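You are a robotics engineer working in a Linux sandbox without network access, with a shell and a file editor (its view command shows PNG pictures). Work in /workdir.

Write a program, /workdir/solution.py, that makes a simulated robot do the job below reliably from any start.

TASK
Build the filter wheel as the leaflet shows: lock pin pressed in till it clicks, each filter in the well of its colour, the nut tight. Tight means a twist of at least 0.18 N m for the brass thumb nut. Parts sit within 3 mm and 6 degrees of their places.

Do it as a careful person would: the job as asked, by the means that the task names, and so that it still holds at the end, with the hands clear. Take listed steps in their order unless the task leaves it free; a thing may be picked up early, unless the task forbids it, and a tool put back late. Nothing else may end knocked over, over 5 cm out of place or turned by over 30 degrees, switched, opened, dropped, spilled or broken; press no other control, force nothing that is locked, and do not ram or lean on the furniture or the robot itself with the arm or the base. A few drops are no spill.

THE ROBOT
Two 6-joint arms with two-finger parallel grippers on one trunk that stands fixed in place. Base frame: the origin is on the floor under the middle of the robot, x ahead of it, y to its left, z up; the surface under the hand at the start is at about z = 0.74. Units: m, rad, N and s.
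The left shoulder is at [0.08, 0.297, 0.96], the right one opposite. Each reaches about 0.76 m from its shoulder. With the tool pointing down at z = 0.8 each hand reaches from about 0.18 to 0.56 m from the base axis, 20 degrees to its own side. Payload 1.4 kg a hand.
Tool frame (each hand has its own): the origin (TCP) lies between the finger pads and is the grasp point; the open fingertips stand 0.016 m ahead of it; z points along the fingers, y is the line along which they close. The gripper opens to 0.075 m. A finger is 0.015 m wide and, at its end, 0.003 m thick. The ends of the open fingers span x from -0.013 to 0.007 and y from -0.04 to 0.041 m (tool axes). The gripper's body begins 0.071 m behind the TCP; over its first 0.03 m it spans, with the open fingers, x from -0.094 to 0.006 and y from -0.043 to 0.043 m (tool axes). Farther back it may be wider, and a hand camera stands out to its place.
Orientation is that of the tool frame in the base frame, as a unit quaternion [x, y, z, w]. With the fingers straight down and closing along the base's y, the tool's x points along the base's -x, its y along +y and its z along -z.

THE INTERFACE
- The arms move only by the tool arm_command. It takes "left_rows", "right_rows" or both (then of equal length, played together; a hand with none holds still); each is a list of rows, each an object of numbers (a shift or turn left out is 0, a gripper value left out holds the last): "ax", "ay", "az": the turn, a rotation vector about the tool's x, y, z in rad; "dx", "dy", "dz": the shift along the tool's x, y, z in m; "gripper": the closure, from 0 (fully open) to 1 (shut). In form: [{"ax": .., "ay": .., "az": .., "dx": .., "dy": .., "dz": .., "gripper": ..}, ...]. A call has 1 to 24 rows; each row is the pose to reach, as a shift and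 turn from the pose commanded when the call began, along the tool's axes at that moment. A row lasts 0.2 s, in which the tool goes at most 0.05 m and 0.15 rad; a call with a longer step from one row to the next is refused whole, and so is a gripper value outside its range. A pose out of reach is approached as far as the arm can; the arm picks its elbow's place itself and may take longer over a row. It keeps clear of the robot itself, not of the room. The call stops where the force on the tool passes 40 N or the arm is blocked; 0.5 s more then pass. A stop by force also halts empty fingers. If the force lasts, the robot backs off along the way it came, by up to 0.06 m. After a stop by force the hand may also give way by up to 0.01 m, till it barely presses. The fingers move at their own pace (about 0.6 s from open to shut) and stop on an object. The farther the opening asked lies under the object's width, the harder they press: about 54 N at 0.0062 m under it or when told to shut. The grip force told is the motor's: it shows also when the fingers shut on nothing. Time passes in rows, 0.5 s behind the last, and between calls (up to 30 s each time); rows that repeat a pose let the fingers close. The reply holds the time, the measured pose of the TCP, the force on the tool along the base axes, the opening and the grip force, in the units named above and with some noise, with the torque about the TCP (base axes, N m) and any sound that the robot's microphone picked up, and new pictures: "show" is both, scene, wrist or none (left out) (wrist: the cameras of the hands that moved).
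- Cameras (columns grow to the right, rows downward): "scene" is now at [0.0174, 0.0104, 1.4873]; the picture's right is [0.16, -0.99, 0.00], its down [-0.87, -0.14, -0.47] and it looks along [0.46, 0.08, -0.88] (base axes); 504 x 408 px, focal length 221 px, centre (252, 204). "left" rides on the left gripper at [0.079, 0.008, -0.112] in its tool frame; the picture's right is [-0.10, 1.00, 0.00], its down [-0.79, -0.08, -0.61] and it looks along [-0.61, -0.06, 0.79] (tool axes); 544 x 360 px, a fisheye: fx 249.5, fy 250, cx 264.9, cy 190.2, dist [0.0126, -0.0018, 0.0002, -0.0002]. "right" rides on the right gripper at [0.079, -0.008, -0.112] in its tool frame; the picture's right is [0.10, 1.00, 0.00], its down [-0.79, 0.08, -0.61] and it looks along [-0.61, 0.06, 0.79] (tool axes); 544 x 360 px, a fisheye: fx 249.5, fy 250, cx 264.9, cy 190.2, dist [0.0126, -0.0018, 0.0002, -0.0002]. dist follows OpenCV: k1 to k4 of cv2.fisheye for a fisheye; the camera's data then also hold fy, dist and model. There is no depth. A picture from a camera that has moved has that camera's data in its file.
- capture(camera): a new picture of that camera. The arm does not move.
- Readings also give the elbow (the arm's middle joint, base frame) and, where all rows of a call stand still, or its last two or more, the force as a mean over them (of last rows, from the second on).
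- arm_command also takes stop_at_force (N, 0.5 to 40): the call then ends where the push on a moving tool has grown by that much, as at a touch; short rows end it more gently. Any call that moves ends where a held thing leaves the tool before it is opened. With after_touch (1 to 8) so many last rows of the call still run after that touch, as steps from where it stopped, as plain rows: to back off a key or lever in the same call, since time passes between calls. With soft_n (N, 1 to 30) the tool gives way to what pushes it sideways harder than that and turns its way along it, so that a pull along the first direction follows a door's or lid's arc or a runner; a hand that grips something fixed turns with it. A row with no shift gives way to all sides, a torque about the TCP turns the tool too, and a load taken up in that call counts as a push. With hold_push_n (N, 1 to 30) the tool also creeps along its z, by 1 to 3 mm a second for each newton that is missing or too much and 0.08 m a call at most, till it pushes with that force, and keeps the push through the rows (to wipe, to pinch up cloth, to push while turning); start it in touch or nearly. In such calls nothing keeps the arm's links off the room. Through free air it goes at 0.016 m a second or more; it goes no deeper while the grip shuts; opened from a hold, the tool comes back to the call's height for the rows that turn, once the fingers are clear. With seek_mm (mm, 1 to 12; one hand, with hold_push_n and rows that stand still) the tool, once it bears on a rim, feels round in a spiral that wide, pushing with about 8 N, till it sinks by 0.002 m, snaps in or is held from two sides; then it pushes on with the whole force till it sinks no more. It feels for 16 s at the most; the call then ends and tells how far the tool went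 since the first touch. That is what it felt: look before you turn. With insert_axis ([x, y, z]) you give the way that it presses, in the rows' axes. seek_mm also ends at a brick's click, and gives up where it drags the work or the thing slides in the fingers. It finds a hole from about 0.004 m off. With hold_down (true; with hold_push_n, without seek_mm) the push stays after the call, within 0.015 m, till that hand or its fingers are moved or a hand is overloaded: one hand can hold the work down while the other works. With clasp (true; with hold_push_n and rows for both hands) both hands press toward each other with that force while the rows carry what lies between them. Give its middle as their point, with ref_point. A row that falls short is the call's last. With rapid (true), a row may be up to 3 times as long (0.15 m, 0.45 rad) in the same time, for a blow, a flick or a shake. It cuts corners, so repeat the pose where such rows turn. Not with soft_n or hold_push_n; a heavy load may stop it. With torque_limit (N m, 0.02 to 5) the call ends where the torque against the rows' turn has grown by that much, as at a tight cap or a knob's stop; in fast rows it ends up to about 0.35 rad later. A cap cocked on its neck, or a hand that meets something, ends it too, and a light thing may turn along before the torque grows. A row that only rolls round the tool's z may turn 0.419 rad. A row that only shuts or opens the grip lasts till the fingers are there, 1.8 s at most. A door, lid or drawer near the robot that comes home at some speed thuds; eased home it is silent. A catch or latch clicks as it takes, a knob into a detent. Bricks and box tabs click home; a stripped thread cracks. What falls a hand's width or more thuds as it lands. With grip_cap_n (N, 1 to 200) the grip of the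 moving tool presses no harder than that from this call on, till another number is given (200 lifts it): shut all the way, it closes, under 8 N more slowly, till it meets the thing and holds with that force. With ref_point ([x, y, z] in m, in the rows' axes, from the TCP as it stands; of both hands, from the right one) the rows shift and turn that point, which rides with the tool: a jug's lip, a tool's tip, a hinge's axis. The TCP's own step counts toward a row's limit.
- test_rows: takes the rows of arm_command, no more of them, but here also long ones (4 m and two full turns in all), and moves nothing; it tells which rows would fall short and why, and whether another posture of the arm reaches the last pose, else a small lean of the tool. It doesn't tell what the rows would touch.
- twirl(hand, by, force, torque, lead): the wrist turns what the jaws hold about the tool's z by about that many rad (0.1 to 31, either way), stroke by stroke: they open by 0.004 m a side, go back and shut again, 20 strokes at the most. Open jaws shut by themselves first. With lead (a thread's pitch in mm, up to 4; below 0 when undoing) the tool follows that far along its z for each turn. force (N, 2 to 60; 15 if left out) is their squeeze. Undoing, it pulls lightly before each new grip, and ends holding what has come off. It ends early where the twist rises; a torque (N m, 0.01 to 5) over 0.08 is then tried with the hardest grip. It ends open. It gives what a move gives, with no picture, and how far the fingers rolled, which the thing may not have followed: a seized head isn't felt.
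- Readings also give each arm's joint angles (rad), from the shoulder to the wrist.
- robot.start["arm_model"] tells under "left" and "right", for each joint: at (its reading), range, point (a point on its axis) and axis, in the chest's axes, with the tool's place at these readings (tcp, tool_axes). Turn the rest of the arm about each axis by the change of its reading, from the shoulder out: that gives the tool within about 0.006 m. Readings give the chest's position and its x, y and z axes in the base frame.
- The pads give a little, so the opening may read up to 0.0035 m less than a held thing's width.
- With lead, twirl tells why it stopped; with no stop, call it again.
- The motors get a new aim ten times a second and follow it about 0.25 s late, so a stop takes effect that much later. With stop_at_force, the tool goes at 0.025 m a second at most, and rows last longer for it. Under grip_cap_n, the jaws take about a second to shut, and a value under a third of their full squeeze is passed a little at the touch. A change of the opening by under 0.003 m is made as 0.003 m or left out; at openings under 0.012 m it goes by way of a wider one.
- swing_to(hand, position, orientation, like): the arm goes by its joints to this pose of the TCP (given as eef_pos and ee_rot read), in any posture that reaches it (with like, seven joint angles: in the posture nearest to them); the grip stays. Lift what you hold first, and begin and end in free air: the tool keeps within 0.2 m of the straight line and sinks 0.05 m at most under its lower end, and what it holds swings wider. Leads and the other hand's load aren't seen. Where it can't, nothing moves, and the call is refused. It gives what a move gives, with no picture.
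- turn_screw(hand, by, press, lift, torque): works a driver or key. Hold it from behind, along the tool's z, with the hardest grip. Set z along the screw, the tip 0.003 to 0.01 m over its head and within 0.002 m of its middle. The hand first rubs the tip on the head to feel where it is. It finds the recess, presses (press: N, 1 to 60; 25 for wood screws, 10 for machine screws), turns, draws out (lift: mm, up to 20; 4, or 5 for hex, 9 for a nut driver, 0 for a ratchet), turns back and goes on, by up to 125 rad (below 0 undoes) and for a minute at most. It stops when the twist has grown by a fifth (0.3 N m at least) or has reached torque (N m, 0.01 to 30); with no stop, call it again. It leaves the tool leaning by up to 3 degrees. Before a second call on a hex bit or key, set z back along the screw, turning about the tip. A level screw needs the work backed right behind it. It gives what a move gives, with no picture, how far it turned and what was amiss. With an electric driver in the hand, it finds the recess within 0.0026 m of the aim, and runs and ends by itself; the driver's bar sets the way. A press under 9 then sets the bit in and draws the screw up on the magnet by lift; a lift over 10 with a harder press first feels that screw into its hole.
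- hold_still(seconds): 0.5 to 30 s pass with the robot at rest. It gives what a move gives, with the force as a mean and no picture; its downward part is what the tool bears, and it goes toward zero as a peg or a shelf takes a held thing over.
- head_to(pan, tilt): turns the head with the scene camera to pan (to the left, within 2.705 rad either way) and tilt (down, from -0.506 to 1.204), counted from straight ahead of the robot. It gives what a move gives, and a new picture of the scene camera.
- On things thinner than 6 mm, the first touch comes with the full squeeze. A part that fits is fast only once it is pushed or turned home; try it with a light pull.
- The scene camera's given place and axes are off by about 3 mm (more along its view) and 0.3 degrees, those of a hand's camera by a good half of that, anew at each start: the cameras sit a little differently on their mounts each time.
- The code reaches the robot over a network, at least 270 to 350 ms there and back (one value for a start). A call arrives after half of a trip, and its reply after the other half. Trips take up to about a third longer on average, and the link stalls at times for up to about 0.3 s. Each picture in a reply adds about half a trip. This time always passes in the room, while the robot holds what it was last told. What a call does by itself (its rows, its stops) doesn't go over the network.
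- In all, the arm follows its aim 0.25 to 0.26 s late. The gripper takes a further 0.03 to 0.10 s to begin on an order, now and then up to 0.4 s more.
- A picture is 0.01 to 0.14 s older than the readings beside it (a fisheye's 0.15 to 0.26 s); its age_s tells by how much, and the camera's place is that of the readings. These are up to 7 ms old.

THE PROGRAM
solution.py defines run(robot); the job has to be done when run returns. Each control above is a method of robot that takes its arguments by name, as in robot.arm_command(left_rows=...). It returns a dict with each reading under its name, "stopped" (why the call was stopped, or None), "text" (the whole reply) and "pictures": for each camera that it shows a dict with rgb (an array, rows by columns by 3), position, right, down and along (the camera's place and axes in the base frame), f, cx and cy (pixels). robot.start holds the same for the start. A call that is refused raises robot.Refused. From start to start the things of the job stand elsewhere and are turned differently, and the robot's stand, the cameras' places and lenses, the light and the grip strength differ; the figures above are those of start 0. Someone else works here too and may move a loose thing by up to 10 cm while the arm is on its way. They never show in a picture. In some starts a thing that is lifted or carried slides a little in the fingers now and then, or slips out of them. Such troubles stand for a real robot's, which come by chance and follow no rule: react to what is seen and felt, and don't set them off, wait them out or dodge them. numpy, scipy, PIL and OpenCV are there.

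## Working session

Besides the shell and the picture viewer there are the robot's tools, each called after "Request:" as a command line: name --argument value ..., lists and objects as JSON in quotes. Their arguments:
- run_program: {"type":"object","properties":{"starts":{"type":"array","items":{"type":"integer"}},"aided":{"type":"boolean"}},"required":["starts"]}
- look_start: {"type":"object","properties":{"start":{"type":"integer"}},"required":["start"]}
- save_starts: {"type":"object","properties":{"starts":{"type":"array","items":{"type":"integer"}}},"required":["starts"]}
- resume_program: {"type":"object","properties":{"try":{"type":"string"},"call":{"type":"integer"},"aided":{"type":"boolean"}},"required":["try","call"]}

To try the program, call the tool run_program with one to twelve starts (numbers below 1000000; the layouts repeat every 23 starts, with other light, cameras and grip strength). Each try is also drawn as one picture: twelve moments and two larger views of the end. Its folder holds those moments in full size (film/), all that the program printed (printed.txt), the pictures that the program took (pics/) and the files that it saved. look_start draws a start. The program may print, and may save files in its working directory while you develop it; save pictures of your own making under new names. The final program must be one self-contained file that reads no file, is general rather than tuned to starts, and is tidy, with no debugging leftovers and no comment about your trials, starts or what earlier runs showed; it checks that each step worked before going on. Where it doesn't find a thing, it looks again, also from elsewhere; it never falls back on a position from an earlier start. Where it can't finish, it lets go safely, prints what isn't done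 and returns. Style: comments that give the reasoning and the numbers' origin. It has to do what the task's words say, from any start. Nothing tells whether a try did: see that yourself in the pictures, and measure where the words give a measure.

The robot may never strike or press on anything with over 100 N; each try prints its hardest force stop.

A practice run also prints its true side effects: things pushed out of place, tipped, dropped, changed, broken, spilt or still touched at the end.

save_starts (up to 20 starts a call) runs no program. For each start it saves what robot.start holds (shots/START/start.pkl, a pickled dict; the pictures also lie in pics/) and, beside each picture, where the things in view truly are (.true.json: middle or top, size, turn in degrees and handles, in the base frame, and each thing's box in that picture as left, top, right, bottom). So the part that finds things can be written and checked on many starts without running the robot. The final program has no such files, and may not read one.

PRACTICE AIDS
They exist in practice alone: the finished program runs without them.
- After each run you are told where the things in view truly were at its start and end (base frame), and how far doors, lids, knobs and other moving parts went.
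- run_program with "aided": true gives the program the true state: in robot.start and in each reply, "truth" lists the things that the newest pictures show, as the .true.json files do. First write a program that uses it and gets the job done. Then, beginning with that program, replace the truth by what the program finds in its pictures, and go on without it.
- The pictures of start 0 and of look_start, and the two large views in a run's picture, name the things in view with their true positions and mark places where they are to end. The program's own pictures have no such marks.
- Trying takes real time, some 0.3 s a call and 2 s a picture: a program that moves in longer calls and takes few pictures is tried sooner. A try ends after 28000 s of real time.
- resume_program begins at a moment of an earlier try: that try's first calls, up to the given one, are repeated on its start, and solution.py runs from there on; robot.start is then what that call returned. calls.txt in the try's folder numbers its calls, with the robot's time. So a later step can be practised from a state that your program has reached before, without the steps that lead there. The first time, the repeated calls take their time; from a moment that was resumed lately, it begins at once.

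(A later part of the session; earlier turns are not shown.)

```bash
cd /workdir && cat src/f_job.py | head -420
```

```text
# ---------------------------------------------------------------- the job

# Where each part's underside belongs, in the lamp's axes, and the heights above that (mm) at which
# it has to pass a rim: the stud's end at 104 mm, the spindle's shoulder and the turret's hub at 86,
# the window's rim, the tab, and the wells' rings.
SEATS = {'collar': (38 * MM * EZ, (66, 48)),
         'diffuser': (WINDOW, (3,)),
         'turret': (52 * MM * EZ, (52, 34)),
         'pin': (SOCKET + 3.5 * MM * EZ, (14.5,)),
         **{name: (well + 56.2 * MM * EZ, (4.8,)) for name, well in WELLS.items()},
         'keeper': (72 * MM * EZ, (14,)),
         'washer': (87 * MM * EZ, (17,)),
         'nut': (102.5 * MM * EZ, (1.5,))}      # where it meets the thread
THREAD = 5.5 * MM       # from there down to the washer
# The leaflet's order, in stages: each is looked over before the next one covers it.
STAGES = [('collar', 'diffuser'), ('turret', 'pin', *WELLS), ('keeper', 'washer', 'nut')]
# The lead-ins take a part from about 2 mm off. If it stays on a rim, it is tried that far ahead of
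# the hand or aside, and then farther along the camera's line of sight, where a picture tells least.
DODGES = np.array([(0, 0, 0), (0, 0, 0), (2, 0, 0), (-2, 0, 0), (0, 2, 0), (0, -2, 0), (4.5, 0, 0), (-4.5, 0, 0)]) * MM
# The pin meets the socket 10 mm above its seat. A light push sets it against the catch, at 5 mm.
SET_PUSH, SET_HEIGHT = 14, 8 * MM
# With the tab's hole within 5 mm of the socket, a pin that is low enough and over the socket must be
# in that hole. Beyond that it may have slid off the tab's side.
TAB_PLAY = 5 * MM / SOCKET[0]


class Job:
    def __init__(self, robot):
        self.robot, self.world = robot, World(robot.start)
        self.arms = [Arm(robot, self.world, side) for side in ('left', 'right')]
        self.arm, self.parts = self.arms[0], self.world.parts
        self.lamp, self.turret = self.parts['lamp'], self.parts['turret']
        self.done, self.clicked = set(), False

    def use(self, arm):
        """One arm works at a time; the other waits at its side."""
        for other in self.arms:
            if other is not arm and not other.held:
                self.arm = other
                other.park()
        self.arm = arm or next((other for other in self.arms if other.held), self.arm)
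        return arm

    # ------------------------------------------------------------ finding things

    def overview(self):
        self.use(None)
        return self.world.head_view(self.robot.head_to(pan=0.15, tilt=1.0)['pictures']['scene'])

    def peer(self, point, distance, aside=0.0):
        """Look at a point with the nearer hand's camera, or the loaded one's; None if out of reach."""
        arms = [arm for arm in self.arms if arm.held] or self.arms
        for arm in sorted(arms, key=lambda arm: np.linalg.norm(point - arm.chain.shoulder)):
            pose = arm.vantage(point, distance, aside)
            if pose:
                self.use(arm).travel(*pose, opening=None if arm.held else 0.075, look=True)
                return arm.view
        return None

    def lookouts(self, near):
        """(view, centre, reach) for a search: around a point, then with the head, then all over."""
        top, edge = self.world.table.pose()[0][2], self.parts['floor'].pose()[0][0]
        if near is not None:
            near = np.r_[near[:2], top]
            yield self.peer(near, 0.33), near, 0.13
        yield self.overview(), np.array([0.55, 0.1, top]), np.array([0.55 - edge, 0.6])
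        for y, x in itertools.product((0.5, 0.28, 0.06, -0.16, -0.38), (edge + 0.1, edge + 0.32)):
            yield self.peer(np.array([x, y, top]), 0.33), np.array([x, y, top]), 0.13

    def locate(self, part):
        """Search for a part, and make sure of each find from close by."""
        self.done.discard(part.name)
        near = part.pose()[0] if part.known else None
        if part.known and part.name in SEATS and np.linalg.norm(self.offset(part)[:2]) < 0.03:
            if self.over_seat(part):
                return
        part.known, tried = False, []
        for view, centre, reach in self.lookouts(near):
            finds = self.world.search(view, part, centre, reach) if view else []
            for find in finds[:4]:
                if find.score > 0.42 and all(np.linalg.norm((find.place - old)[:2]) > 0.025 for old in tried):
                    tried.append(find.place)
                    if self.inspect(part, find):
                        return
        raise Trouble(f'the {part.name} is nowhere to be seen')

    def over_seat(self, part):
        """A part lost over its seat may have dropped into it, or hang on the way there."""
        part.known = False
        view = self.peer(self.seat(part).middle, 0.2)
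        if view is None:
            return False
        self.confirm(self.lamp)

        def shown(up):
            self.fix(part, up)
            return self.world.shows(view, part)

        heights = np.arange(-THREAD * (part.name == 'nut'), SEATS[part.name][1][0] * MM, 1.5 * MM)
        shown(max(heights, key=shown))
        self.world.belief.loosen(part.slot, part.loose)
        self.world.observe(view)
        return self.evident(view, part)

    def inspect(self, part, find):
        """Have a close look at a find. Tells whether the part's place is known after that."""
        world, distance = self.world, 0.2 + part.span
        world.lay(part, *find[1:])
        point = part.point(part.middle)
        view = self.peer(point, distance)
        part.known = False
        finds = world.search(view, part, point, 0.04) if view else []
        if not finds or finds[0].score < 0.45:
            return False
        world.lay(part, *finds[0][1:])
        world.observe(view)
        if world.shows(view, part) < 0.55:
            part.known = False
            return False
        name = world.identify(view, part)
        if name != part.name:
            world.exchange(part, self.parts[name])
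            return part.known
        if part.name == 'pin':
            world.face_pin(view)
        if finds[0].tilt or finds[0].place[2]:      # one view leaves its height or its axis in doubt
            for aside in (0.7, -0.7):
                self.peer(part.point(part.middle), distance, aside)
        return True

    def refresh(self):
        """Other things may have been moved, too: find them anew, to keep clear of them."""
        view = self.overview()
        for name, agreement in self.world.observe(view).items():
            if agreement < 0.4 and self.parts[name].parent is self.world.table and name != 'lamp':
                self.parts[name].known = False
        self.world.survey(view)

    def confirm(self, part):
        """The last picture has to bear out a part's place. A small part scores 0.5 or more where
        it is; the lamp may be out of view, and still agrees by half when it is 2 cm off."""
        arm = self.arm
        if part is self.lamp and self.turret.parent is part and 'pin' not in self.done:
            self.follow_turret()
        if arm.seen.get('lamp', 1) < 0.58 if part is self.lamp else self.world.shows(arm.view, part) < 0.35:
            raise Lost(part)

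    def tab_miss(self):
        """The turn that would bring the turret's tab over the socket."""
        return -heading(self.lamp.pose()[1].T @ self.turret.pose()[1][:, 0])

    def follow_turret(self):
        """Till it is pinned, the turret spins at a touch: take its turn from the last picture."""
        turret, arm, before = self.turret, self.arm, self.turret.R

        def shown(turn):
            turret.R = rot(turn * EZ) @ before
            return self.world.shows(arm.view, turret) + 0.05 * (turn == 0)

        shown(max(np.arange(-40, 41, 2) * DEG, key=shown))
        self.world.belief.loosen(turret.slot, spreads(0, 0, 0, 2))
        arm.seen = self.world.observe(arm.view)
        if arm.held is self.parts['pin'] and abs(self.tab_miss()) > TAB_PLAY:
            raise Trouble('the tab has been pushed off the socket')

    def mistaken(self, part, name):
        if name != part.name:
            self.world.exchange(part, self.parts[name])
            raise Trouble(f'that is the {name}, not the {part.name}')

    # ------------------------------------------------------------ carrying a part

    def seat(self, part, push=0):
        (place, gates), waistline = SEATS[part.name], waist(part.name)
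        depth, lift = waistline[2] - GRIPS[part.name].clear, max(gates[0] + 15, 40) * MM
        return Rest(self.lamp.point(place + waistline), 0.0, YAWS, depth, push, lift)

    def offset(self, part):
        """From its seat to the part, in the lamp's axes."""
        return (part.point(waist(part.name)) - self.seat(part).middle) @ self.lamp.pose()[1]

    def down(self, part):
        miss = self.offset(part)
        low = miss[2] < SET_HEIGHT and abs(self.tab_miss()) < TAB_PLAY if part.name == 'pin' else miss[2] < 2.2 * MM
        return low and np.linalg.norm(miss[:2]) < 2.6 * MM

    def placed(self, part):
        return part.parent is self.lamp and self.down(part)

    def evident(self, view, part):
        # The diffuser only turns a yellow window white, and the nut hides most of the washer.
        return self.world.shows(view, part) > (0.1 if part.name in PALE else 0.3)

    def seated(self, part):
        return self.placed(part) and self.evident(self.arm.view, part)

    def fix(self, part, up=0.0):
        """A seated part is one with the lamp from now on; only the turret's turn matters."""
        spin = heading(self.lamp.pose()[1].T @ part.pose()[1][:, 0])
        part.loose, part.known = spreads(1, 1, 1, 2), True
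        part.put(self.lamp, SEATS[part.name][0] + up * EZ, rot(spin * EZ), spreads(0.3, 0.3, 0.2, 1))

    def clamp(self, part, stand):
        """Bring the open fingers to the pose that stand() gives, and shut them on the part."""
        arm = self.arm
        arm.send(arm.easing(*stand()), look=True)
        miss = stand()[0] - arm.hand.pose()[0]
        if np.linalg.norm(miss) > 2 * MM:
            arm.send(arm.easing(*stand()))
            if np.linalg.norm(stand()[0] - arm.hand.pose()[0]) > PLAY:
                arm.failed.append(stand())
                raise Lost(part, 'does not come between the fingers')
        arm.stay(opening=0)
        # The pads give by up to 3.5 mm.
        if not -4.5 * MM < arm.hand.opening - GRIPS[part.name].width < 1.5 * MM:
            if part.name == 'collar' and -3 * MM < arm.hand.opening - GRIPS['nut'].width < 0:
                self.mistaken(part, 'nut')
            raise Lost(part, 'is not in the grip')
        self.world.grasp(part, arm.hand)
        arm.held = part

    def grip(self, part, leg):
        """Come down on a part, looking on the way whether it is still there."""
        arm, name = self.use(leg.arm), part.name

        def stand(up=0.0):
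            axis, yaw = part.pose()[1][:, 2], leg.start_yaw
            if len(leg.start.yaws) == 1:
                yaw = heading(-axis * leg.start.tilt)
            p, R = tool_pose(leg.hold, part.point(waist(name)), axis_of(yaw, leg.start.tilt), yaw)
            return p + up * EZ, R

        arm.travel(*stand(0.06), opening=GRIPS[name].width + 2 * PLAY, look=True)
        self.confirm(part)
        self.mistaken(part, self.world.identify(arm.view, part))
        if np.linalg.norm(part.point(waist(name)) - leg.start.middle) > 15 * MM:
            raise Trouble(f'the {name} needs another grip')
        arm.send(arm.line(*stand(0.025)), look=True)
        self.confirm(part)
        self.clamp(part, stand)
        arm.stay(look=True)

    def hold(self):
        """The held part's middle and axis in the tool's axes."""
        p, R = self.arm.held.local()
        return p + R @ waist(self.arm.held.name), R[:, 2]

    def lower(self, rows, p, R, force=2.5):
        """After these rows go on down to a pose, and bear on what is there."""
        arm = self.arm
        end = arm.pushing(arm.joints(p, R), -force * EZ)
        count = 5 + int(np.linalg.norm(arm.chain.forward(end)[0] - arm.chain.forward(rows[-1])[0]) / 0.008)
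        arm.send(rows + shaken(np.linspace(rows[-1], end, count + 1)[1:]), look=True)

    def push(self, force):
        """Push the held part down and slacken again, all in one call: a soft arm that is left far
        behind its aim counts as blocked. The jolt of the pin's click may stop the call."""
        arm = self.arm
        peak = arm.pushing(arm.hand.q, -force * EZ)
        try:
            arm.send([*np.linspace(arm.aim, peak, 10)[1:], peak, peak, *np.linspace(peak, arm.aim, 10)], look=True)
        except Trouble:
            if not (arm.held and 'snap' in arm.told):
                raise
        finally:
            self.clicked |= 'snap' in arm.told

    def release(self, play=PLAY):
        """Slacken first: a tense arm would jump when the jaws open."""
        arm = self.arm
        arm.send(arm.paced([arm.hand.q], 0.02))
        part = arm.let_go()
        arm.stay(opening=GRIPS[part.name].width + 2 * play)
        return part

    def set_down(self, rest, yaw):
        """Put the held part on the table."""
        arm, part = self.arm, self.arm.held

        def over(up):
            return tool_pose(self.hold(), rest.middle + up * EZ, axis_of(yaw, rest.tilt), yaw)

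        arm.travel(*over(0.025), look=True)
        self.lower(arm.easing(*over(3 * MM)), *over(0), force=1.5)
        self.release()
        place, tilt = part.point(waist(part.name)) * [1, 1, 0], round(rest.tilt / (90 * DEG)) * 90 * DEG
        self.world.lay(part, place, yaw if tilt else heading(part.pose()[1][:, 0]), tilt)
        # A part on its side would roll far at a touch: it comes to rest between the fingers first.
        arm.stay(opening=GRIPS[part.name].width + 4 * PLAY if tilt else None, look=True)
        arm.rise(0.05, look=True)

    def put_away(self):
        """Put the held part on a free spot, in whichever way the present grip allows. If need be it
        comes down askew, on an edge, and settles as the fingers open."""
        arm, name = self.arm, self.arm.held.name
        planner, options = Planner([arm], arm.held), []
        spots = list(itertools.islice(planner.spots(arm.hand.pose()[0]), 16))
        for askew in (0, 8, -8, 16, -16, 28, -28, 40, -40):
            for spot, level in itertools.product(spots, (90, -90) if name == 'pin' else (0, 90, -90, 180)):
                tilt = (level + askew) * DEG
                rest = Rest(spot + underside(name, tilt) * EZ, tilt, YAWS, 0)
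                stance = planner.stance(arm, self.hold(), rest)
                options += [(stance[0] - abs(level) / 90, rest, stance[1])] if stance else []
            if options:
                return self.set_down(*max(options, key=lambda option: option[0])[1:])
        raise Trouble(f'there is no place to put the {name} down')

    def centre(self, goal):
        """Over the lamp, correct the hand till it is within 1 mm of the pose that goal() gives."""
        for _ in range(3):
            self.arm.hover(*goal())
            self.confirm(self.lamp)
            miss = np.linalg.norm((goal()[0] - self.arm.hand.pose()[0])[:2])
            if miss < 1 * MM:
                return
        if miss > 4 * MM:
            self.arm.failed.append(goal())
            raise Trouble(f'the {self.arm.held.name} does not come over its seat')

    def insert(self, part, yaw):
        """Thread the held part past each rim on the way to its seat."""
        arm, gates = self.arm, np.array(SEATS[part.name][1]) * MM

        def over(up, aside=np.zeros(3)):
            return tool_pose(self.hold(), self.seat(part).middle + up * EZ + aside, EZ, yaw)

        def entry(up, dodge):
            """The pin makes for the hole in the tab, wherever a touch has turned that."""
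            tab = (self.turret.point(SOCKET) - self.lamp.point(SOCKET)) * [1, 1, 0]
            return over(up, dodge + tab * (part.name == 'pin'))

        arm.travel(*over(gates[0] + 0.022), look=True)
        self.confirm(self.lamp)
        for gate in gates:
            for dodge in DODGES @ rot(-yaw * EZ):
                if gate == gates[0]:
                    self.centre(lambda: entry(gate + 9 * MM, dodge))
                else:
                    arm.send(arm.easing(*entry(gate + 9 * MM, dodge)), look=True)
                self.lower(arm.easing(*entry(gate + 0.5 * MM, dodge)), *entry(max(gate - 6 * MM, 0), dodge))
                miss = self.offset(part)
                if miss[2] < max(gate - 2.4 * MM, 2.2 * MM) and np.linalg.norm(miss[:2]) < 7 * MM:
                    break
            else:
                arm.failed.append(over(0))
                raise Trouble(f'the {part.name} stays on a rim')
        if part.name == 'pin':
            # The turret turns along with the pin, so the socket can only be missed along that arc.
            for dodge in np.outer((0, 0, 1.5, -1.5, 3, -3, 0), self.lamp.pose()[1][:, 1] * MM):
                self.lower(arm.easing(*over(12 * MM, dodge)), *over(6 * MM, dodge))
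                self.follow_turret()
                self.push(SET_PUSH)
                if self.offset(part)[2] < SET_HEIGHT:
                    return
            raise Trouble('the pin misses the socket')
        if gates[-1] > 6 * MM:
            self.lower(arm.line(*over(2 * MM), stride=0.008), *over(0))
        if self.offset(part)[2] > 2.2 * MM:     # cocked on the spindle, perhaps
            self.push(6)
        if self.offset(part)[2] > 2.2 * MM:
            arm.failed.append(over(0))
            raise Trouble(f'the {part.name} does not go down')

    def leave(self, up=0.0):
        """Let go of a part on the lamp, and see that it stays there."""
        part = self.release()
        self.fix(part, up)
        self.arm.rise(0.045, look=True)
        if not self.seated(part):
            raise Lost(part, 'is not seen in its seat')
        self.fix(part, up)

    def shove(self, part, plan):
        """Push a part over the table with one finger, and see how far it has come."""
        _, arm, R, opening, beside, stroke = plan

        def place(up=0.0):
            return part.point(waist(part.name)) + beside + up * EZ

        start = place()
        arm.failed.append((start, R))       # till the part is seen to have moved
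        self.use(arm).travel(place(0.055), R, opening=opening, look=True)
        self.confirm(part)
        arm.send(arm.line(place(0.03), R), look=True)
        arm.send(arm.easing(place(), R))
        arm.send(shaken(arm.paced(arm.straight((place(), R), (place() + stroke, R)), 0.006)))
        arm.rise(0.05)
        part.known = False
        arm.stay(look=True)
        part.known, origin = True, part.p

        def shown(share):
            part.p = origin + share * stroke
            return self.world.shows(arm.view, part)

        shown(max(np.linspace(0, 1.1, 23), key=shown))
        self.world.belief.loosen(part.slot, part.loose)
        arm.seen = self.world.observe(arm.view)
        self.confirm(part)
        if np.linalg.norm(place() - start) > 10 * MM:
            arm.failed.pop()

    def bring(self, part):
        """Take a part one leg of its way to its seat."""
        is_pin = part.name == 'pin'
        if is_pin and part.pose()[1][2, 2] < 0.5 and self.peer(part.point(part.middle), 0.2):
            self.confirm(part)
            self.world.face_pin(self.arm.view)
        planner, seat = Planner(self.arms, part), self.seat(part, SET_PUSH * is_pin)
        leg = planner.route(seat) or planner.route(seat, brush=2.5 * MM)
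        # A shove beats a cramped grip, unless the part lies on its side and would roll.
        cramped = leg is None or leg.merit < planner.POOR and abs(part.pose()[1][2, 2]) > 0.9
        plan = cramped and planner.shove(seat)
        if plan:
            self.shove(part, plan)
            return
        if leg is None:
            raise Lost(part, 'lies where no hand gets at it')
```

```bash
cd /workdir && sed -n 420,630p src/f_job.py
```

```text
            raise Lost(part, 'lies where no hand gets at it')
        self.grip(part, leg)
        self.arm.rise(0.03, look=True)
        if leg.end is seat:
            self.insert(part, leg.end_yaw)
            self.leave(self.offset(part)[2] * is_pin)
        else:
            self.set_down(leg.end, leg.end_yaw)

    # ------------------------------------------------------------ working on a seated part

    def lock_pin(self):
        """Take the pin anew, from as straight above as can be: a leaning hand is too soft for the
        push. Push harder and harder, till it clicks."""
        pin = self.parts['pin']
        # Before the catch the pin stands 5 mm high, and the pictures tell that to 2 mm.
        if self.offset(pin)[2] < (3 * MM if self.clicked else 0):
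            return
        rest = self.seat(pin, 35)
        rest = rest._replace(middle=pin.point(waist('pin')), depth=rest.depth - 2 * MM)     # it may slide in the jaws
        leg = Planner(self.arms, pin).leg([rest], [rest], upright=3)
        if leg is None:
            raise Trouble('no hand can press the pin')
        self.grip(pin, leg)
        self.clicked = False
        for force in range(19, 50, 5):
            self.push(force)
            if self.clicked:
                self.push(SET_PUSH)     # the click comes a little short of the stop
                if self.offset(pin)[2] < 3 * MM:
                    print(f'The pin has clicked, under a push of {force} N.')
                    return self.leave()
                break
        self.leave(self.offset(pin)[2])
        raise Trouble('the pin is not locked')

    def turner(self, part):
        """Hover over a part on the spindle. Gives the range of yaw in which the hand can turn it,
        and the hand's pose as a function of the yaw and the part's height over its seat."""
        arm, hold, low, high = Planner(self.arms, part).sweep(self.seat(part)._replace(lift=0.04))
        self.use(arm)
        return low, high, lambda yaw, up: tool_pose(hold, self.seat(part).middle + up * EZ, EZ, yaw)

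    def arc(self, stand, up, first, last, stride):
        yaws = np.linspace(first, last, 2 + int(abs(last - first) / 0.1))[1:]
        return self.arm.paced([self.arm.joints(*stand(yaw, up)) for yaw in yaws], stride)

    def align_turret(self):
        """Turn the turret by its hub till the tab's hole is over the socket: 0.4 degrees is 0.6 mm."""
        turret, miss = self.turret, self.tab_miss
        for _ in range(8):
            if abs(miss()) < 0.4 * DEG:
                return
            low, high, stand = self.turner(turret)
            arm, turn = self.arm, np.clip(miss(), low - high + 0.1, high - low - 0.1)
            yaw, last = (low + high - turn) / 2, abs(turn - miss()) < 1e-6
            arm.travel(*stand(yaw, 0.03), opening=GRIPS['turret'].width + 2 * PLAY, look=True)
            self.confirm(self.lamp)
            self.clamp(turret, lambda: stand(yaw, 0))
            for _ in range(4):
                arm.send(self.arc(stand, 0, yaw, yaw + turn, 0.025), look=True)
                yaw, turn = yaw + turn, miss()
                if not last or abs(turn) < 0.2 * DEG or abs(turn) > 0.1:
                    break
            self.fix(self.release())
            arm.rise(0.04, look=True)
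        raise Trouble('the tab does not come over the socket')

    def tighten_nut(self):
        """Run the nut down, stroke by stroke, and tighten it.

        The wrist's friction reads as up to 0.1 N m, so a reading of 0.28 proves the 0.18 asked for.
        The aim is a reading of 0.36, well short of where the pads slip on the knurl. A finger
        that catches on something reads the same, so a second, fresh grip has to bear it out."""
        nut = self.parts['nut']
        low, high, stand = self.turner(nut)
        arm, turned, proofs = self.arm, 0.0, 0
        # The fingers open wide, to stay off the washer on their way back.
        arm.travel(*stand(high, 0.03), opening=GRIPS['nut'].width + 4 * PLAY, look=True)
        self.confirm(self.lamp)

        def twist():
            return arm.reply[arm.side + '_ft_torque'][2]

        # The thread has a pitch of 1 mm, so about 6 turns are expected.
        while turned < 10 * 2 * np.pi:
            up = self.offset(nut)[2]
            self.clamp(nut, lambda: stand(high, up))
            if not proofs:
                stride = 0.02 if up < 1.5 * MM - THREAD else 0.04
                arm.send(self.arc(stand, up, high, low + 0.3 * (high - low > 1), stride), torque_limit=0.2)
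            middle = (low + high) / 2
            yaw, most = middle + wrap(heading(arm.hand.pose()[1][:, 1]) - np.pi / 2 - middle), twist()
            for _ in range(14 if proofs or most > 0.13 or arm.reply['stopped'] else 0):
                if most > 0.36 or yaw < low:
                    break
                arm.send(self.arc(stand, up, yaw, yaw - 2.5 * DEG, 0.02))
                yaw, most = yaw - 2.5 * DEG, max(most, twist())
            turned, proofs = turned + max(high - yaw, 0.5), (proofs + 1) * (most > 0.28)
            self.release(2 * PLAY)
            self.fix(nut, max(up - (high - yaw) / (2 * np.pi) * MM, -THREAD))
            if proofs == 2:
                print(f'The nut is tight: the wrist reads {most:.2f} N m.')
                arm.rise(0.045, look=True)
                return
            arm.send(self.arc(stand, up, yaw, high, 0.04))
        raise Trouble('the nut does not get tight')

    # ------------------------------------------------------------ the whole

    def advance(self, part):
        """Do the next thing that this part needs."""
        for needed in (self.lamp, part):
            if not needed.known:
                self.locate(needed)
        if not self.placed(part):
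            if part.name == 'pin':
                self.clicked = False
                self.align_turret()
            self.bring(part)
            return
        if part.name == 'pin':
            self.lock_pin()
        if part.name == 'nut':
            self.tighten_nut()
        self.done.add(part.name)

    def look_over(self, parts):
        for aside in (0, 0.7, -0.7):
            if parts and self.peer(self.lamp.point(60 * MM * EZ), 0.24, aside):
                self.confirm(self.lamp)
                parts = [part for part in parts if not self.seated(part)]
        if parts:
            raise Lost(parts[0], 'is not seen in its seat')

    def withdraw(self):
        """Slacken the arm, and take the hand up from whatever it touches. A part in its seat stays."""
        arm = self.arm
        if arm.parked:
            return
        if arm.held and self.lamp.known and self.down(arm.held):
            part = self.release()
            self.fix(part, self.offset(part)[2] * (part.name in ('pin', 'nut')))
        arm.send(arm.paced([arm.hand.q], 0.02))
        if not arm.held and arm.reply[arm.side + '_finger_force'] > 3:
            arm.stay(opening=arm.hand.opening + 2 * PLAY)
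        arm.rise(np.clip(TABLE + 0.2 - arm.hand.pose()[0][2], 0, 0.04), look=True)

    def recover(self, trouble):
        """After a mishap: get the hand free and empty, and find what has gone astray."""
        lost = trouble.part if isinstance(trouble, Lost) else None
        self.withdraw()
        if lost is self.lamp:
            self.locate(lost)
        if self.arm.held:
            self.put_away()
        if lost and lost is not self.lamp:
            self.locate(lost)
        self.refresh()

    def build(self):
        self.world.survey(self.overview())
        for stage in STAGES:
            self.complete([self.parts[name] for name in stage])
        self.use(None)

    def complete(self, parts):
        """Work on the first part that is not done, till all are; a part gets up to 20 steps."""
        trouble, steps = None, Counter()
        while True:
            part = next((part for part in parts if part.name not in self.done), None)
            steps[part] += 1
            if steps[part] > 20:
                raise Trouble(str(trouble or 'it takes too many steps'))
            try:
                if trouble:
                    self.recover(trouble)
                    trouble = None
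                elif part:
                    self.advance(part)
                else:
                    return self.look_over(parts)
            except (Trouble, self.robot.Refused) as error:
                trouble = error
                print('Setback:', error)

    def give_up(self):
        """Leave with the hands empty and clear, as far as that can be done."""
        def unload():
            if self.arm.held:
                self.put_away()

        for step in (self.withdraw, unload, lambda: self.use(None)):
            try:
                step()
            except (Trouble, self.robot.Refused) as error:
                print('Setback:', error)


def run(robot):
    job = Job(robot)
    try:
        job.build()
        print('The filter wheel is built.')
    except Exception as error:      # whatever has gone wrong, the hands must end empty and clear
        job.give_up()
        print(f'Stopped: {error}. Not done:', ', '.join(name for name in SEATS if name not in job.done))
```

```bash
cd /workdir && sed -n 330,684p src/c_vision.py
```

```text
        found = []
        for solid in body.solids:
            for points, tangents, outward, rounding in solid.curves(4 * pixel):
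                sight = unit(points - origin)
                side = unit(np.cross(sight, tangents))
                if outward is None:     # a wall's outline: where the line of sight grazes it
                    back = rounding / np.linalg.norm(np.cross(points - origin, tangents), axis=1)[:, None]
                    side = side * np.sqrt(np.maximum(1 - back ** 2, 0)) - back * np.cross(tangents, side)
                else:                   # a rounded edge: its outline if it has one, else its middle
                    facing = np.sum(side * outward, axis=1, keepdims=True)
                    side = np.where(np.abs(facing) > 0.7, side * np.sign(facing), outward)
                slack = np.full((len(points), 1), 0 if outward is None else rounding)
                found.append(np.hstack([points + rounding * side, tangents, slack]))
        points, tangents, slack = np.split(np.vstack(found), [3, 6], axis=1)
        world = p + points @ R.T
        pixels, normals, _ = self.across(world, tangents @ R.T)
        aside = normals * (1.2 + 0.5 * slack / pixel)
        depth, colour, _ = cast(scene, eye, self.rays(np.vstack([pixels, pixels - aside, pixels + aside])))
        _, before, after = np.split(colour, 3)
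        contrast = np.linalg.norm(np.sqrt(after) - np.sqrt(before), axis=1)
        keep = depth[:len(points)] > np.linalg.norm(world - eye, axis=1) - 1.5 * MM - 1.5 * slack[:, 0]
        keep &= self.inside(pixels) & (contrast > 0.2)
        return points[keep], tangents[keep], unit(after - before)[keep]

    def across(self, points, tangents):
        """Pixels of edge points, the edge's normals there, and pixels per metre along those."""
        slopes = self.slopes(points)
        normals = unit(np.einsum('nij,nj->ni', slopes, tangents))[:, ::-1] * [-1, 1]
        return self.project(points), normals, np.einsum('ni,nij->nj', normals, slopes)

    def measure(self, body, points, tangents, steps, reach):
        """Find the edges within reach px: sensitivities, misses in px, and trust (0 to 1)."""
        p, R = body.pose()
        world = p + points @ R.T
        pixels, normals, slopes = self.across(world, tangents @ R.T)
        offsets = np.arange(-reach - 1, reach + 1.01, 0.25)
        track = pixels[:, None] + offsets[:, None] * normals[:, None]
        along = (normals[:, ::-1] * [-1, 1])[:, None]
        profile = sum(sample(self.light, track + k * along, cv2.INTER_CUBIC) for k in (-1, 0, 1)) / 3
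        rise = np.einsum('nsc,nc->ns', profile[:, 4:] - profile[:, :-4], steps)
        if body.name == 'washer':       # bright steel, or dull grey
            rise = np.abs(rise)
        before, peak, after = rise[:, :-2], rise[:, 1:-1], rise[:, 2:]
        offsets = offsets[3:-3]
        score = np.where((peak >= before) & (peak > after), peak, 0) * np.exp(-(offsets / reach) ** 2)
        best = np.arange(len(points)), score.argmax(1)
        a, b, c = before[best], peak[best], after[best]
        miss = offsets[best[1]] + 0.125 * np.clip((a - c) / (a - 2 * b + c - 1e-9), -1, 1)
        if body.span < 0.06:    # blur would pass for a change of size, so its distance is left alone
            sight = unit(p + R @ body.middle - self.camera.pose()[0])
            slopes = slopes - np.outer(slopes @ sight, sight)
        # Grain grows about as the root of the brightness.
        strength = np.maximum(b, 0) * (score[best] > 0) / np.sqrt(np.abs(profile).mean((1, 2)) + 0.02)
        return self.sensitivity(body, world, slopes), miss, np.clip(strength / 0.25 - 0.2, 0, 1)


Find = namedtuple('Find', 'score place yaw tilt')


class World:
    """The parts, the hands and the cameras, as far as the pictures have shown them."""

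    def __init__(self, start):
        self.belief = Belief()
        self.table = Frame(self.belief, None, TABLE * EZ, np.eye(3), spreads(0, 2, 0, 0))
        self.head = Frame(self.belief, None, np.zeros(3), np.eye(3), np.zeros(6))
        self.hands = {side: Hand(self.belief, start, side) for side in ('left', 'right')}
        self.parts = {name: Body(self.belief, name) for name in SHAPES}

    def head_view(self, picture):
        self.head.put(None, picture['position'], camera_axes(picture), spreads(3, 4, 0.3, 0.3))
        return View(picture, self.head)

    def scene(self, view=None):
        things = [part for part in self.parts.values() if part.known]
        if view is not None and view.camera.parent is not None:
            things.append(view.camera.parent)
        return [(thing, *thing.pose()) for thing in things]

    @staticmethod
    def resting(name, place, yaw, tilt):
        """A part's pose over the table, when it rests on a level surface at this place."""
        R = rot(yaw * EZ) @ rot(-tilt * EY)
        return (place + underside(name, tilt) * EZ - R @ waist(name) if tilt else place), R

    def lay(self, part, place, yaw, tilt=0.0):
        """Take it that a part rests there. On top of other things it may well be askew."""
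        part.loose = spreads(10, 0.1, 0.1, 10) if place[2] == 0 else spreads(6, 5, 12, 12)
        part.put(self.table, *self.resting(part.name, place, yaw, tilt), part.loose)
        part.known = True

    def grasp(self, part, hand):
        """Shut jaws have centred the part and squared its axis; it may yet pivot or slide in them."""
        # The pin is too light to pivot, and blur makes its small head look turned by some degrees.
        pivot = 0.15 * DEG if part.name == 'pin' else 1 * DEG
        part.attach(hand, np.array([0.4 * MM, 2 * MM, 0.4 * MM, 2 * DEG, pivot, 2 * DEG]))
        part.loose = np.array([3 * MM, 0.3 * MM, 3 * MM, 1 * DEG, 8 * pivot, 1 * DEG])
        p, R = part.local()
        lever, H = R @ waist(part.name), np.zeros((2, len(self.belief.x)))
        H[:, part.slot] = np.r_[EY, np.cross(lever, EY)], np.r_[0 * EY, np.cross(R[:, 2], EY)]
        miss = -np.array([p[1] + lever[1], R[1, 2]])
        self.belief.P = self.belief.solve(self.belief.x.copy(), H, miss, np.array([0.2 * MM, 0.5 * DEG]) ** -2)

    def candidates(self, view, part, low, high, tilt=0.0, level=0.0):
        """Search a rectangle for a part resting at a level over the table: a list of Finds."""
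        eye, top = view.camera.pose()[0], self.table.pose()[0]
        p, R = self.resting(part.name, level * EZ, 0, tilt)
        height = top[2] + (level if part.name == 'leaflet' else (p + R @ part.middle)[2])
        turns = part.name in ('lamp', 'turret') or np.sin(tilt) > 0.5
        yaws = (np.arange(-18, 19, 3) if part.name == 'leaflet' else np.arange(0, 360, 10 if turns else 360)) * DEG
        around = [thing for thing in self.scene(view) if thing[0] is not part and thing[0] not in self.riders(part)]

        def staged(place, yaw, others=()):
            p, R = self.resting(part.name, np.r_[place[:2], level], yaw, tilt)
            riders = [(body, p + top + R @ body.local()[0], R @ body.local()[1]) for body in self.riders(part)]
            return [(part, p + top, R), *riders, *(around if level else others)]

        def free(place):
            return self.room(np.r_[place[:2], height][None], part, *self.riders(part))[0]

        def peaks(place, drawn, reach, count):
            agreement, shifts = view.match(*drawn[:3], reach)
            tops = (agreement == cv2.dilate(agreement, np.ones((5, 5)))) & (agreement > 0.25)
            order = np.argsort(-agreement[tops])[:count]
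            rays = view.rays(view.project(np.array([*place[:2], height])) + shifts[tops][order])
            return zip(agreement[tops][order], eye + rays * (height - eye[2]) / rays[:, 2:])

        # A part looks much the same over a tile that is a quarter of its distance wide.
        tile = 0.25 * np.linalg.norm(np.r_[(low + high) / 2, height] - eye)
        counts = np.ceil((high - low) / tile).astype(int)
        rough = []
        for index in np.ndindex(*counts):
            place = low + (np.array(index) + 0.5) * (high - low) / counts
            drawn = [d for d in (view.template(staged(place, yaw), 0) for yaw in yaws[::3]) if d is not None]
            drawn = [d for d in drawn if d[0].shape == drawn[0][0].shape]
            if drawn:
                blend = drawn[0][0], np.mean([d[1] for d in drawn], 0), np.max([d[2] for d in drawn], 0)
                scale = np.abs(view.slopes(np.array([[*place, height]]))[0, :, :2]).sum(1).max()
                rough += [(score, spot) for score, spot in peaks(place, blend, 0.55 * tile * scale, 4)
                          if np.all((spot[:2] > low) & (spot[:2] < high))]
        found, tried = [], []
        for _, spot in sorted(rough, key=lambda entry: -entry[0]):
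            fresh = all(np.linalg.norm(spot - old) > min(part.span, 0.06) for old in tried)
            if len(tried) < (4 if part.span > 0.06 else 14) and fresh and free(spot) > 0:
                tried.append(spot)
                drawn = [(view.template(staged(spot, yaw, around), 0), yaw) for yaw in yaws]
                fits = [Find(score, np.r_[place[:2], level], yaw, tilt) for d, yaw in drawn if d and d[3] > 0.4
                        for score, place in peaks(spot, d, 0.12 * np.ptp(d[0][0, :, 0]) + 2, 1)]
                if fits:
                    best = max(fits, key=lambda fit: fit.score)
                    found.append(best._replace(score=view.evidence(staged(best.place, best.yaw, around), 0)))
        # It has to lie clear of the other things, and on top of something.
        return sorted((find for find in found if free(find.place) > 2 * MM
                       and (not level or self.room((find.place + top)[None], part)[0] < 8 * MM)),
                      key=lambda find: -find.score)

    def riders(self, part):
        return [body for body in self.parts.values() if body.parent is part and body.known]

    def search(self, view, part, centre, reach):
        """Look for a part around a point, also fallen over or lying on the lamp; best Find first."""
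        tilts = dict(lamp=[0], turret=[0], keeper=[0], pin=[90], nut=[0, 90, 180]).get(part.name, [0, 90])
        lamp, places = self.parts['lamp'], [(0.0, centre[:2] - reach, centre[:2] + reach)]
        if lamp.known and part is not lamp:
            low = np.maximum(centre[:2] - reach, lamp.pose()[0][:2] - 0.11)
            high = np.minimum(centre[:2] + reach, lamp.pose()[0][:2] + 0.11)
            levels = [38 * MM] + [level for name, level in (('turret', 59 * MM), ('keeper', 74 * MM))
                                  if self.parts[name].parent is lamp]
            places += [(level, low, high) for level in levels if np.all(high > low)]
        return sorted((find for (level, low, high), tilt in itertools.product(places, tilts)
                       for find in self.candidates(view, part, low, high, tilt * DEG, level)),
                      key=lambda find: -find.score)

    def shows(self, view, part):
        """How strongly (up to 1) a picture shows the part where it is believed to be."""
        scene = self.scene(view)
        return view.evidence(scene, [thing[0] for thing in scene].index(part))

    def identify(self, view, part):
        """Which loose part this is: cells differ in colour, the washer from the diffuser by its bore."""
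        names = [name for name in next((group for group in TWINS if part.name in group), [part.name])
                 if name == part.name or self.parts[name].parent is not self.parts['lamp']]
        scene = self.scene(view)
        drawn = view.template(scene, [thing[0] for thing in scene].index(part))
        if drawn and part.name in TINTS:
            chroma = np.linalg.norm(drawn[1][..., 1:], axis=2) * drawn[2]
            hue = np.median(sample(view.features, drawn[0])[chroma > 0.8 * chroma.max(), 1:], axis=0)
            return max(names, key=lambda name: unit(features(np.array(TINTS[name]))[1:]) @ hue)
        if drawn and 'washer' in names and len(names) > 1 and abs(part.pose()[1][2, 2]) > 0.9:
            face = crown(part) + np.stack(np.meshgrid(np.arange(-12, 13), np.arange(-12, 13), 0), -1)[:, :, 0] * MM
            shade = blur(sample(view.features, view.project(face))[..., 0], 1)
            pit = cv2.morphologyEx(shade, cv2.MORPH_BLACKHAT, np.ones((11, 11)))[7:-7, 7:-7].max()
            return 'washer' if pit > 0.4 else 'diffuser'
        return part.name

    def exchange(self, part, twin):
        """Two parts have been taken for each other."""
        for field in ('slot', 'parent', 'p', 'R', 'known', 'loose'):
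            mine, theirs = getattr(part, field), getattr(twin, field)
            setattr(part, field, theirs)
            setattr(twin, field, mine)

    def face_pin(self, view):
        """The pin's head looks alike both ways round; turn it to where the shaft's streaks show."""
        pin = self.parts['pin']
        middle, axis = pin.point(waist('pin')), pin.pose()[1][:, 2]
        across = unit(np.cross(axis, middle - view.camera.pose()[0]))
        along, aside = np.meshgrid(np.linspace(13, 21, 9) * MM, np.linspace(-5, 5, 21) * MM)

        def streaks(way):
            pixels = view.project(middle + along[..., None] * way + aside[..., None] * across)
            steps = np.diff(np.median(sample(view.features, pixels)[..., 0], axis=1))
            return np.abs(steps).sum() - abs(steps.sum())       # a plain edge counts for nothing

        if streaks(axis) > streaks(-axis):
            p, R = pin.local()
            pin.put(pin.parent, p + 2 * R @ waist('pin'), R @ rot(np.pi * EX), spreads(1, 1, 1, 3))

    def find_table_edge(self, view):
        """The table's front edge is the step from dark to bright that runs along the base's y."""
        x, y = np.meshgrid(np.arange(0.12, 0.5, 0.002), np.arange(-0.25, 0.45, 0.01))
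        ground = sample(view.light, view.project(np.dstack([x, y, np.full_like(x, TABLE)])))
        profile = np.median(np.minimum(ground.mean(2), 1.0), axis=0)
        edge = x[0, 2 + np.argmax(profile[4:] - profile[:-4])]
        self.lay(self.parts['floor'], np.array([edge + 5 * MM, 0, 0]), 0)

    def survey(self, view):
        """Find the parts not yet known anywhere within the arms' reach."""
        if not self.parts['floor'].known:
            self.find_table_edge(view)
        low, high = np.array([self.parts['floor'].p[0] - 0.01, -0.5]), np.array([0.85, 0.75])
        for name in ('lamp', 'turret', 'leaflet'):
            part = self.parts[name]
            found = [] if part.known else self.candidates(view, part, low, high)
            if found and found[0].score > (0.25 if name == 'leaflet' else 0.45):
                self.lay(part, *found[0][1:])
        small = [part for part in self.parts.values() if not part.known and part.span < 0.06]
        for _ in range(2):      # a faint part stands out once the spots of the others are taken
            self.share_out(view, [part for part in small if not part.known], low, high)
        self.observe(view)
        for part in small:
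            if part.known and part.name in TINTS:
                self.exchange(part, self.parts[self.identify(view, part)])

    def share_out(self, view, wanted, low, high):
        """The small parts resemble each other, so the spots found are assigned to them as a whole."""
        spots, offers = [], {}
        for i, part in enumerate(wanted):
            for find in self.candidates(view, part, low, high, 90 * DEG * (part.name == 'pin')):
                if find.score > 0.45:
                    near = [j for j, spot in enumerate(spots) if np.linalg.norm(spot - find.place) < 16 * MM]
                    spots += [] if near else [find.place]
                    offers.setdefault((i, near[0] if near else len(spots) - 1), find)
        worth = np.zeros((len(wanted), len(spots)))
        for pair, find in offers.items():
            worth[pair] = find.score ** 3
        for pair in zip(*linear_sum_assignment(-worth)):
            if pair in offers:
                self.lay(wanted[pair[0]], *offers[pair][1:])

    def room(self, points, *apart):
        """How far each point is from the nearest known thing, those named left out."""
        room = np.full(len(points), np.inf)
        centre = points.mean(0)
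        extent = np.linalg.norm(points - centre, axis=1).max()
        for body, p, R in self.scene():
            near = np.linalg.norm(p + R @ body.middle - centre) < body.span + extent + 0.05
            if near and body not in apart and body.name != 'floor':
                local = (points - p) @ R
                room = np.minimum(room, np.min([solid.gap(local) for solid in body.solids], axis=0))
        return room

    def clearance(self, p, R, spheres, *apart):
        """Least distance of spheres on a tool with this pose from the robot, the table and the things."""
        points = p + spheres[:, :3] @ R.T
        room = [self.room(points, *apart), TRUNK.gap(points), points[:, 2] - self.table.pose()[0][2]]
        return np.min(room - spheres[:, 3])

    def spot(self, view, scene, k):
        """Match the scene's k-th body near its place. Gives the agreement, the sensitivities of
        its place in the picture, its miss there, and that miss's spread in px; or None."""
        body, p, R = scene[k]
        drawn = view.template(scene, k)
        if drawn is None or drawn[3] < 0.3:
            return None
        centre = (p + R @ body.middle)[None]
        H = view.sensitivity(body, np.repeat(centre, 2, 0), view.slopes(centre)[0])
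        doubt = 3 * np.sqrt(np.linalg.eigvalsh(H @ self.belief.P @ H.T)[-1]) + 4
        reach = min(doubt + 0.5 * np.linalg.norm(H[:, body.slot] * body.loose), 70)
        agreement, shifts = view.match(*drawn[:3], reach, shaded=body.name not in PALE)
        # Things mostly stay put: a match far from the expected place has to be clearly better.
        merit = agreement + 0.1 * np.exp(-np.sum(shifts ** 2, axis=2) / doubt ** 2)
        best = np.unravel_index(merit.argmax(), merit.shape)
        step = shifts[0, 1, 0] - shifts[0, 0, 0]
        return agreement[best], H, shifts[best], 0.6 * step + 0.1 * np.linalg.norm(shifts[best]) + 0.3

    def observe(self, view):
        """Bring the belief into line with a picture.

        Gives each part's agreement with it, for the parts that should be in plain view."""
        belief, scene = self.belief, self.scene(view)
        agreements, spotted = {}, {}
        for k, (body, _, _) in enumerate(scene):
            found = None if body.name in ('hand', 'floor', 'leaflet') else self.spot(view, scene, k)
            if found:
                agreements[body.name] = found[0]
                if found[0] > (0.65 if body.parent is view.camera.parent else 0.5):
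                    spotted[body] = found[1:]
        self.sort_out(spotted)
        prior = belief.x.copy()
        if spotted:
            H, miss, sigma = (np.concatenate([entry[i] * np.ones((2, 1) if i == 0 else 2)
                                              for entry in spotted.values()]) for i in range(3))
            belief.solve(prior, H, miss, sigma ** -2.0)
        hand = view.camera.parent
        bodies = list(spotted) + [body for body, _, _ in scene if hand in (body, getattr(body, 'parent', 0))]
        P = belief.P
        for reaches in ((6, 4.5), (3.5, 2.5), (2, 1.5)):
            scene, rims = self.scene(view), {}
            for k, (body, _, _) in enumerate(scene):
                if body in bodies:
                    outline = view.edges(scene, k)
                    if len(outline[0]) >= 6:
                        rims[body] = outline
            for reach in reaches if rims else ():
                rows = []
                for body, outline in rims.items():
                    H, miss, trust = view.measure(body, *outline, reach)
                    # The errors along one outline hang together: it counts as 12 to 30 points.
                    share = min(1, (30 if body.span > 0.06 else 12) / len(miss))
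                    rows.append((H, miss, share * trust / (0.3 ** 2 + (0.9 * miss / reach) ** 2)))
                P = belief.solve(prior, *map(np.concatenate, zip(*rows)))
        belief.P = P
        return agreements

    def sort_out(self, spotted):
        """A part found where the others don't allow it has been moved: free its place."""
        freed = []
        while spotted:
            bodies = list(spotted)
            H = np.vstack([spotted[body][0] for body in bodies])
            miss = np.concatenate([spotted[body][1] for body in bodies])
            noise = np.repeat([spotted[body][2] ** 2 for body in bodies], 2)
            inverse = np.linalg.inv(H @ self.belief.P @ H.T + np.diag(noise))
            pull = (inverse @ miss).reshape(-1, 2)
            odd = [v @ np.linalg.solve(inverse[2 * i:2 * i + 2, 2 * i:2 * i + 2], v) for i, v in enumerate(pull)]
            if max(odd) < 11:       # chi-square with two degrees of freedom, 99.6 %
                return
            body = bodies[int(np.argmax(odd))]
            if body in freed:
                del spotted[body]
            else:
                freed.append(body)
                self.belief.loosen(body.slot, body.loose)
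```

```bash
cd /workdir && ./L $(ls -d runs/074_start118* | head -1 | sed 's#runs/##') 2>/dev/null | head -80; ls runs | tail -15; cat L; cat runs/074*118*/printed.txt | cut -c1-200 | head -60
```

```text
073_start114
073_start129
074_start115
074_start116
074_start117
074_start118
074_start119
074_start120
074_start121
074_start122
074_start123
074_start124
074_start135
074_start141
075_start118
#!/bin/bash
# prints a run's log without plain calls; -a keeps them; -s short
f=$(ls -d /workdir/runs/$1* | head -1)/log.txt
if [ "$2" = -a ]; then cut -c1-220 $f
elif [ "$2" = -s ]; then grep -E '^(>>|END|Traceback|\w*Error| LOCATE| located| SLIDE)|seated \w+ False' $f | cut -c1-${3:-150}; grep -E '^  #[0-9]+ .*(STOP|heard|out of reach)' $f | sed -E 's/ F \[[^]]*\] open [0-9.]+ [0-9.]+//' | cut -c1-${3:-150}
else grep -v -E '^  #[0-9]+ ' $f | cut -c1-200; grep -E '^  #[0-9]+ .*(STOP|heard|out of reach)' $f | cut -c1-200; fi
Setback: the collar has slipped from the fingers
Setback: the pin is not where it was
Setback: the pin does not come between the fingers
Setback: the pin does not come between the fingers
The pin has clicked, under a push of 19 N.
Setback: the purple does not come between the fingers
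Setback: the purple does not come between the fingers
Setback: the blue is not seen in its seat
Setback: the orange does not come between the fingers
Setback: the orange does not come between the fingers
Setback: the orange does not come between the fingers
Setback: the washer does not come between the fingers
Setback: the washer does not come between the fingers
Setback: the nut does not come between the fingers
Setback: the nut does not come between the fingers
Setback: the nut does not come between the fingers
Setback: the nut does not come between the fingers
Setback: the nut does not come between the fingers
Setback: the nut does not come between the fingers
Setback: the nut does not come between the fingers
Setback: the nut does not come between the fingers
Setback: the nut does not come between the fingers
Setback: the nut does not come between the fingers
Stopped: it takes too many steps. Not done: nut
```

```bash
cd /workdir && ls runs/074_start118 runs/075_start118; wc -l runs/074_start118/calls.txt; head -c 1500 runs/074_start118/calls.txt; echo; grep -n -i -E "stop|reach|swing" runs/074_start118/calls.txt | cut -c1-260 | head -40
```

```text
runs/074_start118:
calls.txt
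film
film.png
pics
printed.txt
solution.py

runs/075_start118:
calls.txt
core_used.py
film
film.png
log.txt
pics
printed.txt
rec.pkl
solution.py
674 runs/074_start118/calls.txt
1 4.7 s arm_command
2 8.8 s arm_command
3 10.2 s head_to
4 27.5 s arm_command
5 29.6 s arm_command
6 32.6 s arm_command
7 37.1 s arm_command
8 39.5 s arm_command
9 40.9 s arm_command
10 43.1 s arm_command
11 44.9 s arm_command
12 46.8 s arm_command
13 49.2 s arm_command
14 51.4 s arm_command
15 52.5 s swing_to
16 56.3 s arm_command
17 61.0 s arm_command
18 63.1 s arm_command
19 66.1 s arm_command
20 70.5 s arm_command
21 71.9 s head_to
22 78.8 s arm_command
23 80.8 s arm_command
24 83.8 s arm_command
25 88.3 s arm_command
26 92.2 s arm_command
27 94.0 s arm_command
28 95.5 s arm_command
29 98.4 s arm_command
30 100.8 s arm_command
31 105.1 s arm_command
32 107.1 s arm_command
33 111.5 s arm_command
34 115.8 s arm_command
35 120.1 s arm_command
36 125.8 s arm_command
37 130.2 s arm_command
38 135.9 s arm_command
39 140.4 s arm_command
40 142.6 s arm_command
41 144.4 s arm_command
42 146.8 s arm_command
43 151.8 s arm_command
44 157.5 s arm_command
45 159.5 s arm_command
46 162.3 s arm_command
47 166.5 s arm_command
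48 168.6 s arm_command
49 170.1 s arm_command
50 172.8 s arm_command
51 175.0 s arm_command
52 180.7 s arm_command
53 185.0 s arm_command
54 187.0 s arm_command
55 191.3 s arm_command
56 195.6 s arm_command
57 201.0 s arm_command
58 203.1 s arm_command
59 204.9 s arm_command
60 207.4 s arm_command
61 210.5 s arm_command
62 216.1 s arm_command
63 217.6 s arm_command
64 223.4 s arm_command
65 225.4 s arm_command
66 228.3 s arm_command
67 232.7 s arm_command
68 234.9 s
15:15 52.5 s swing_to
```

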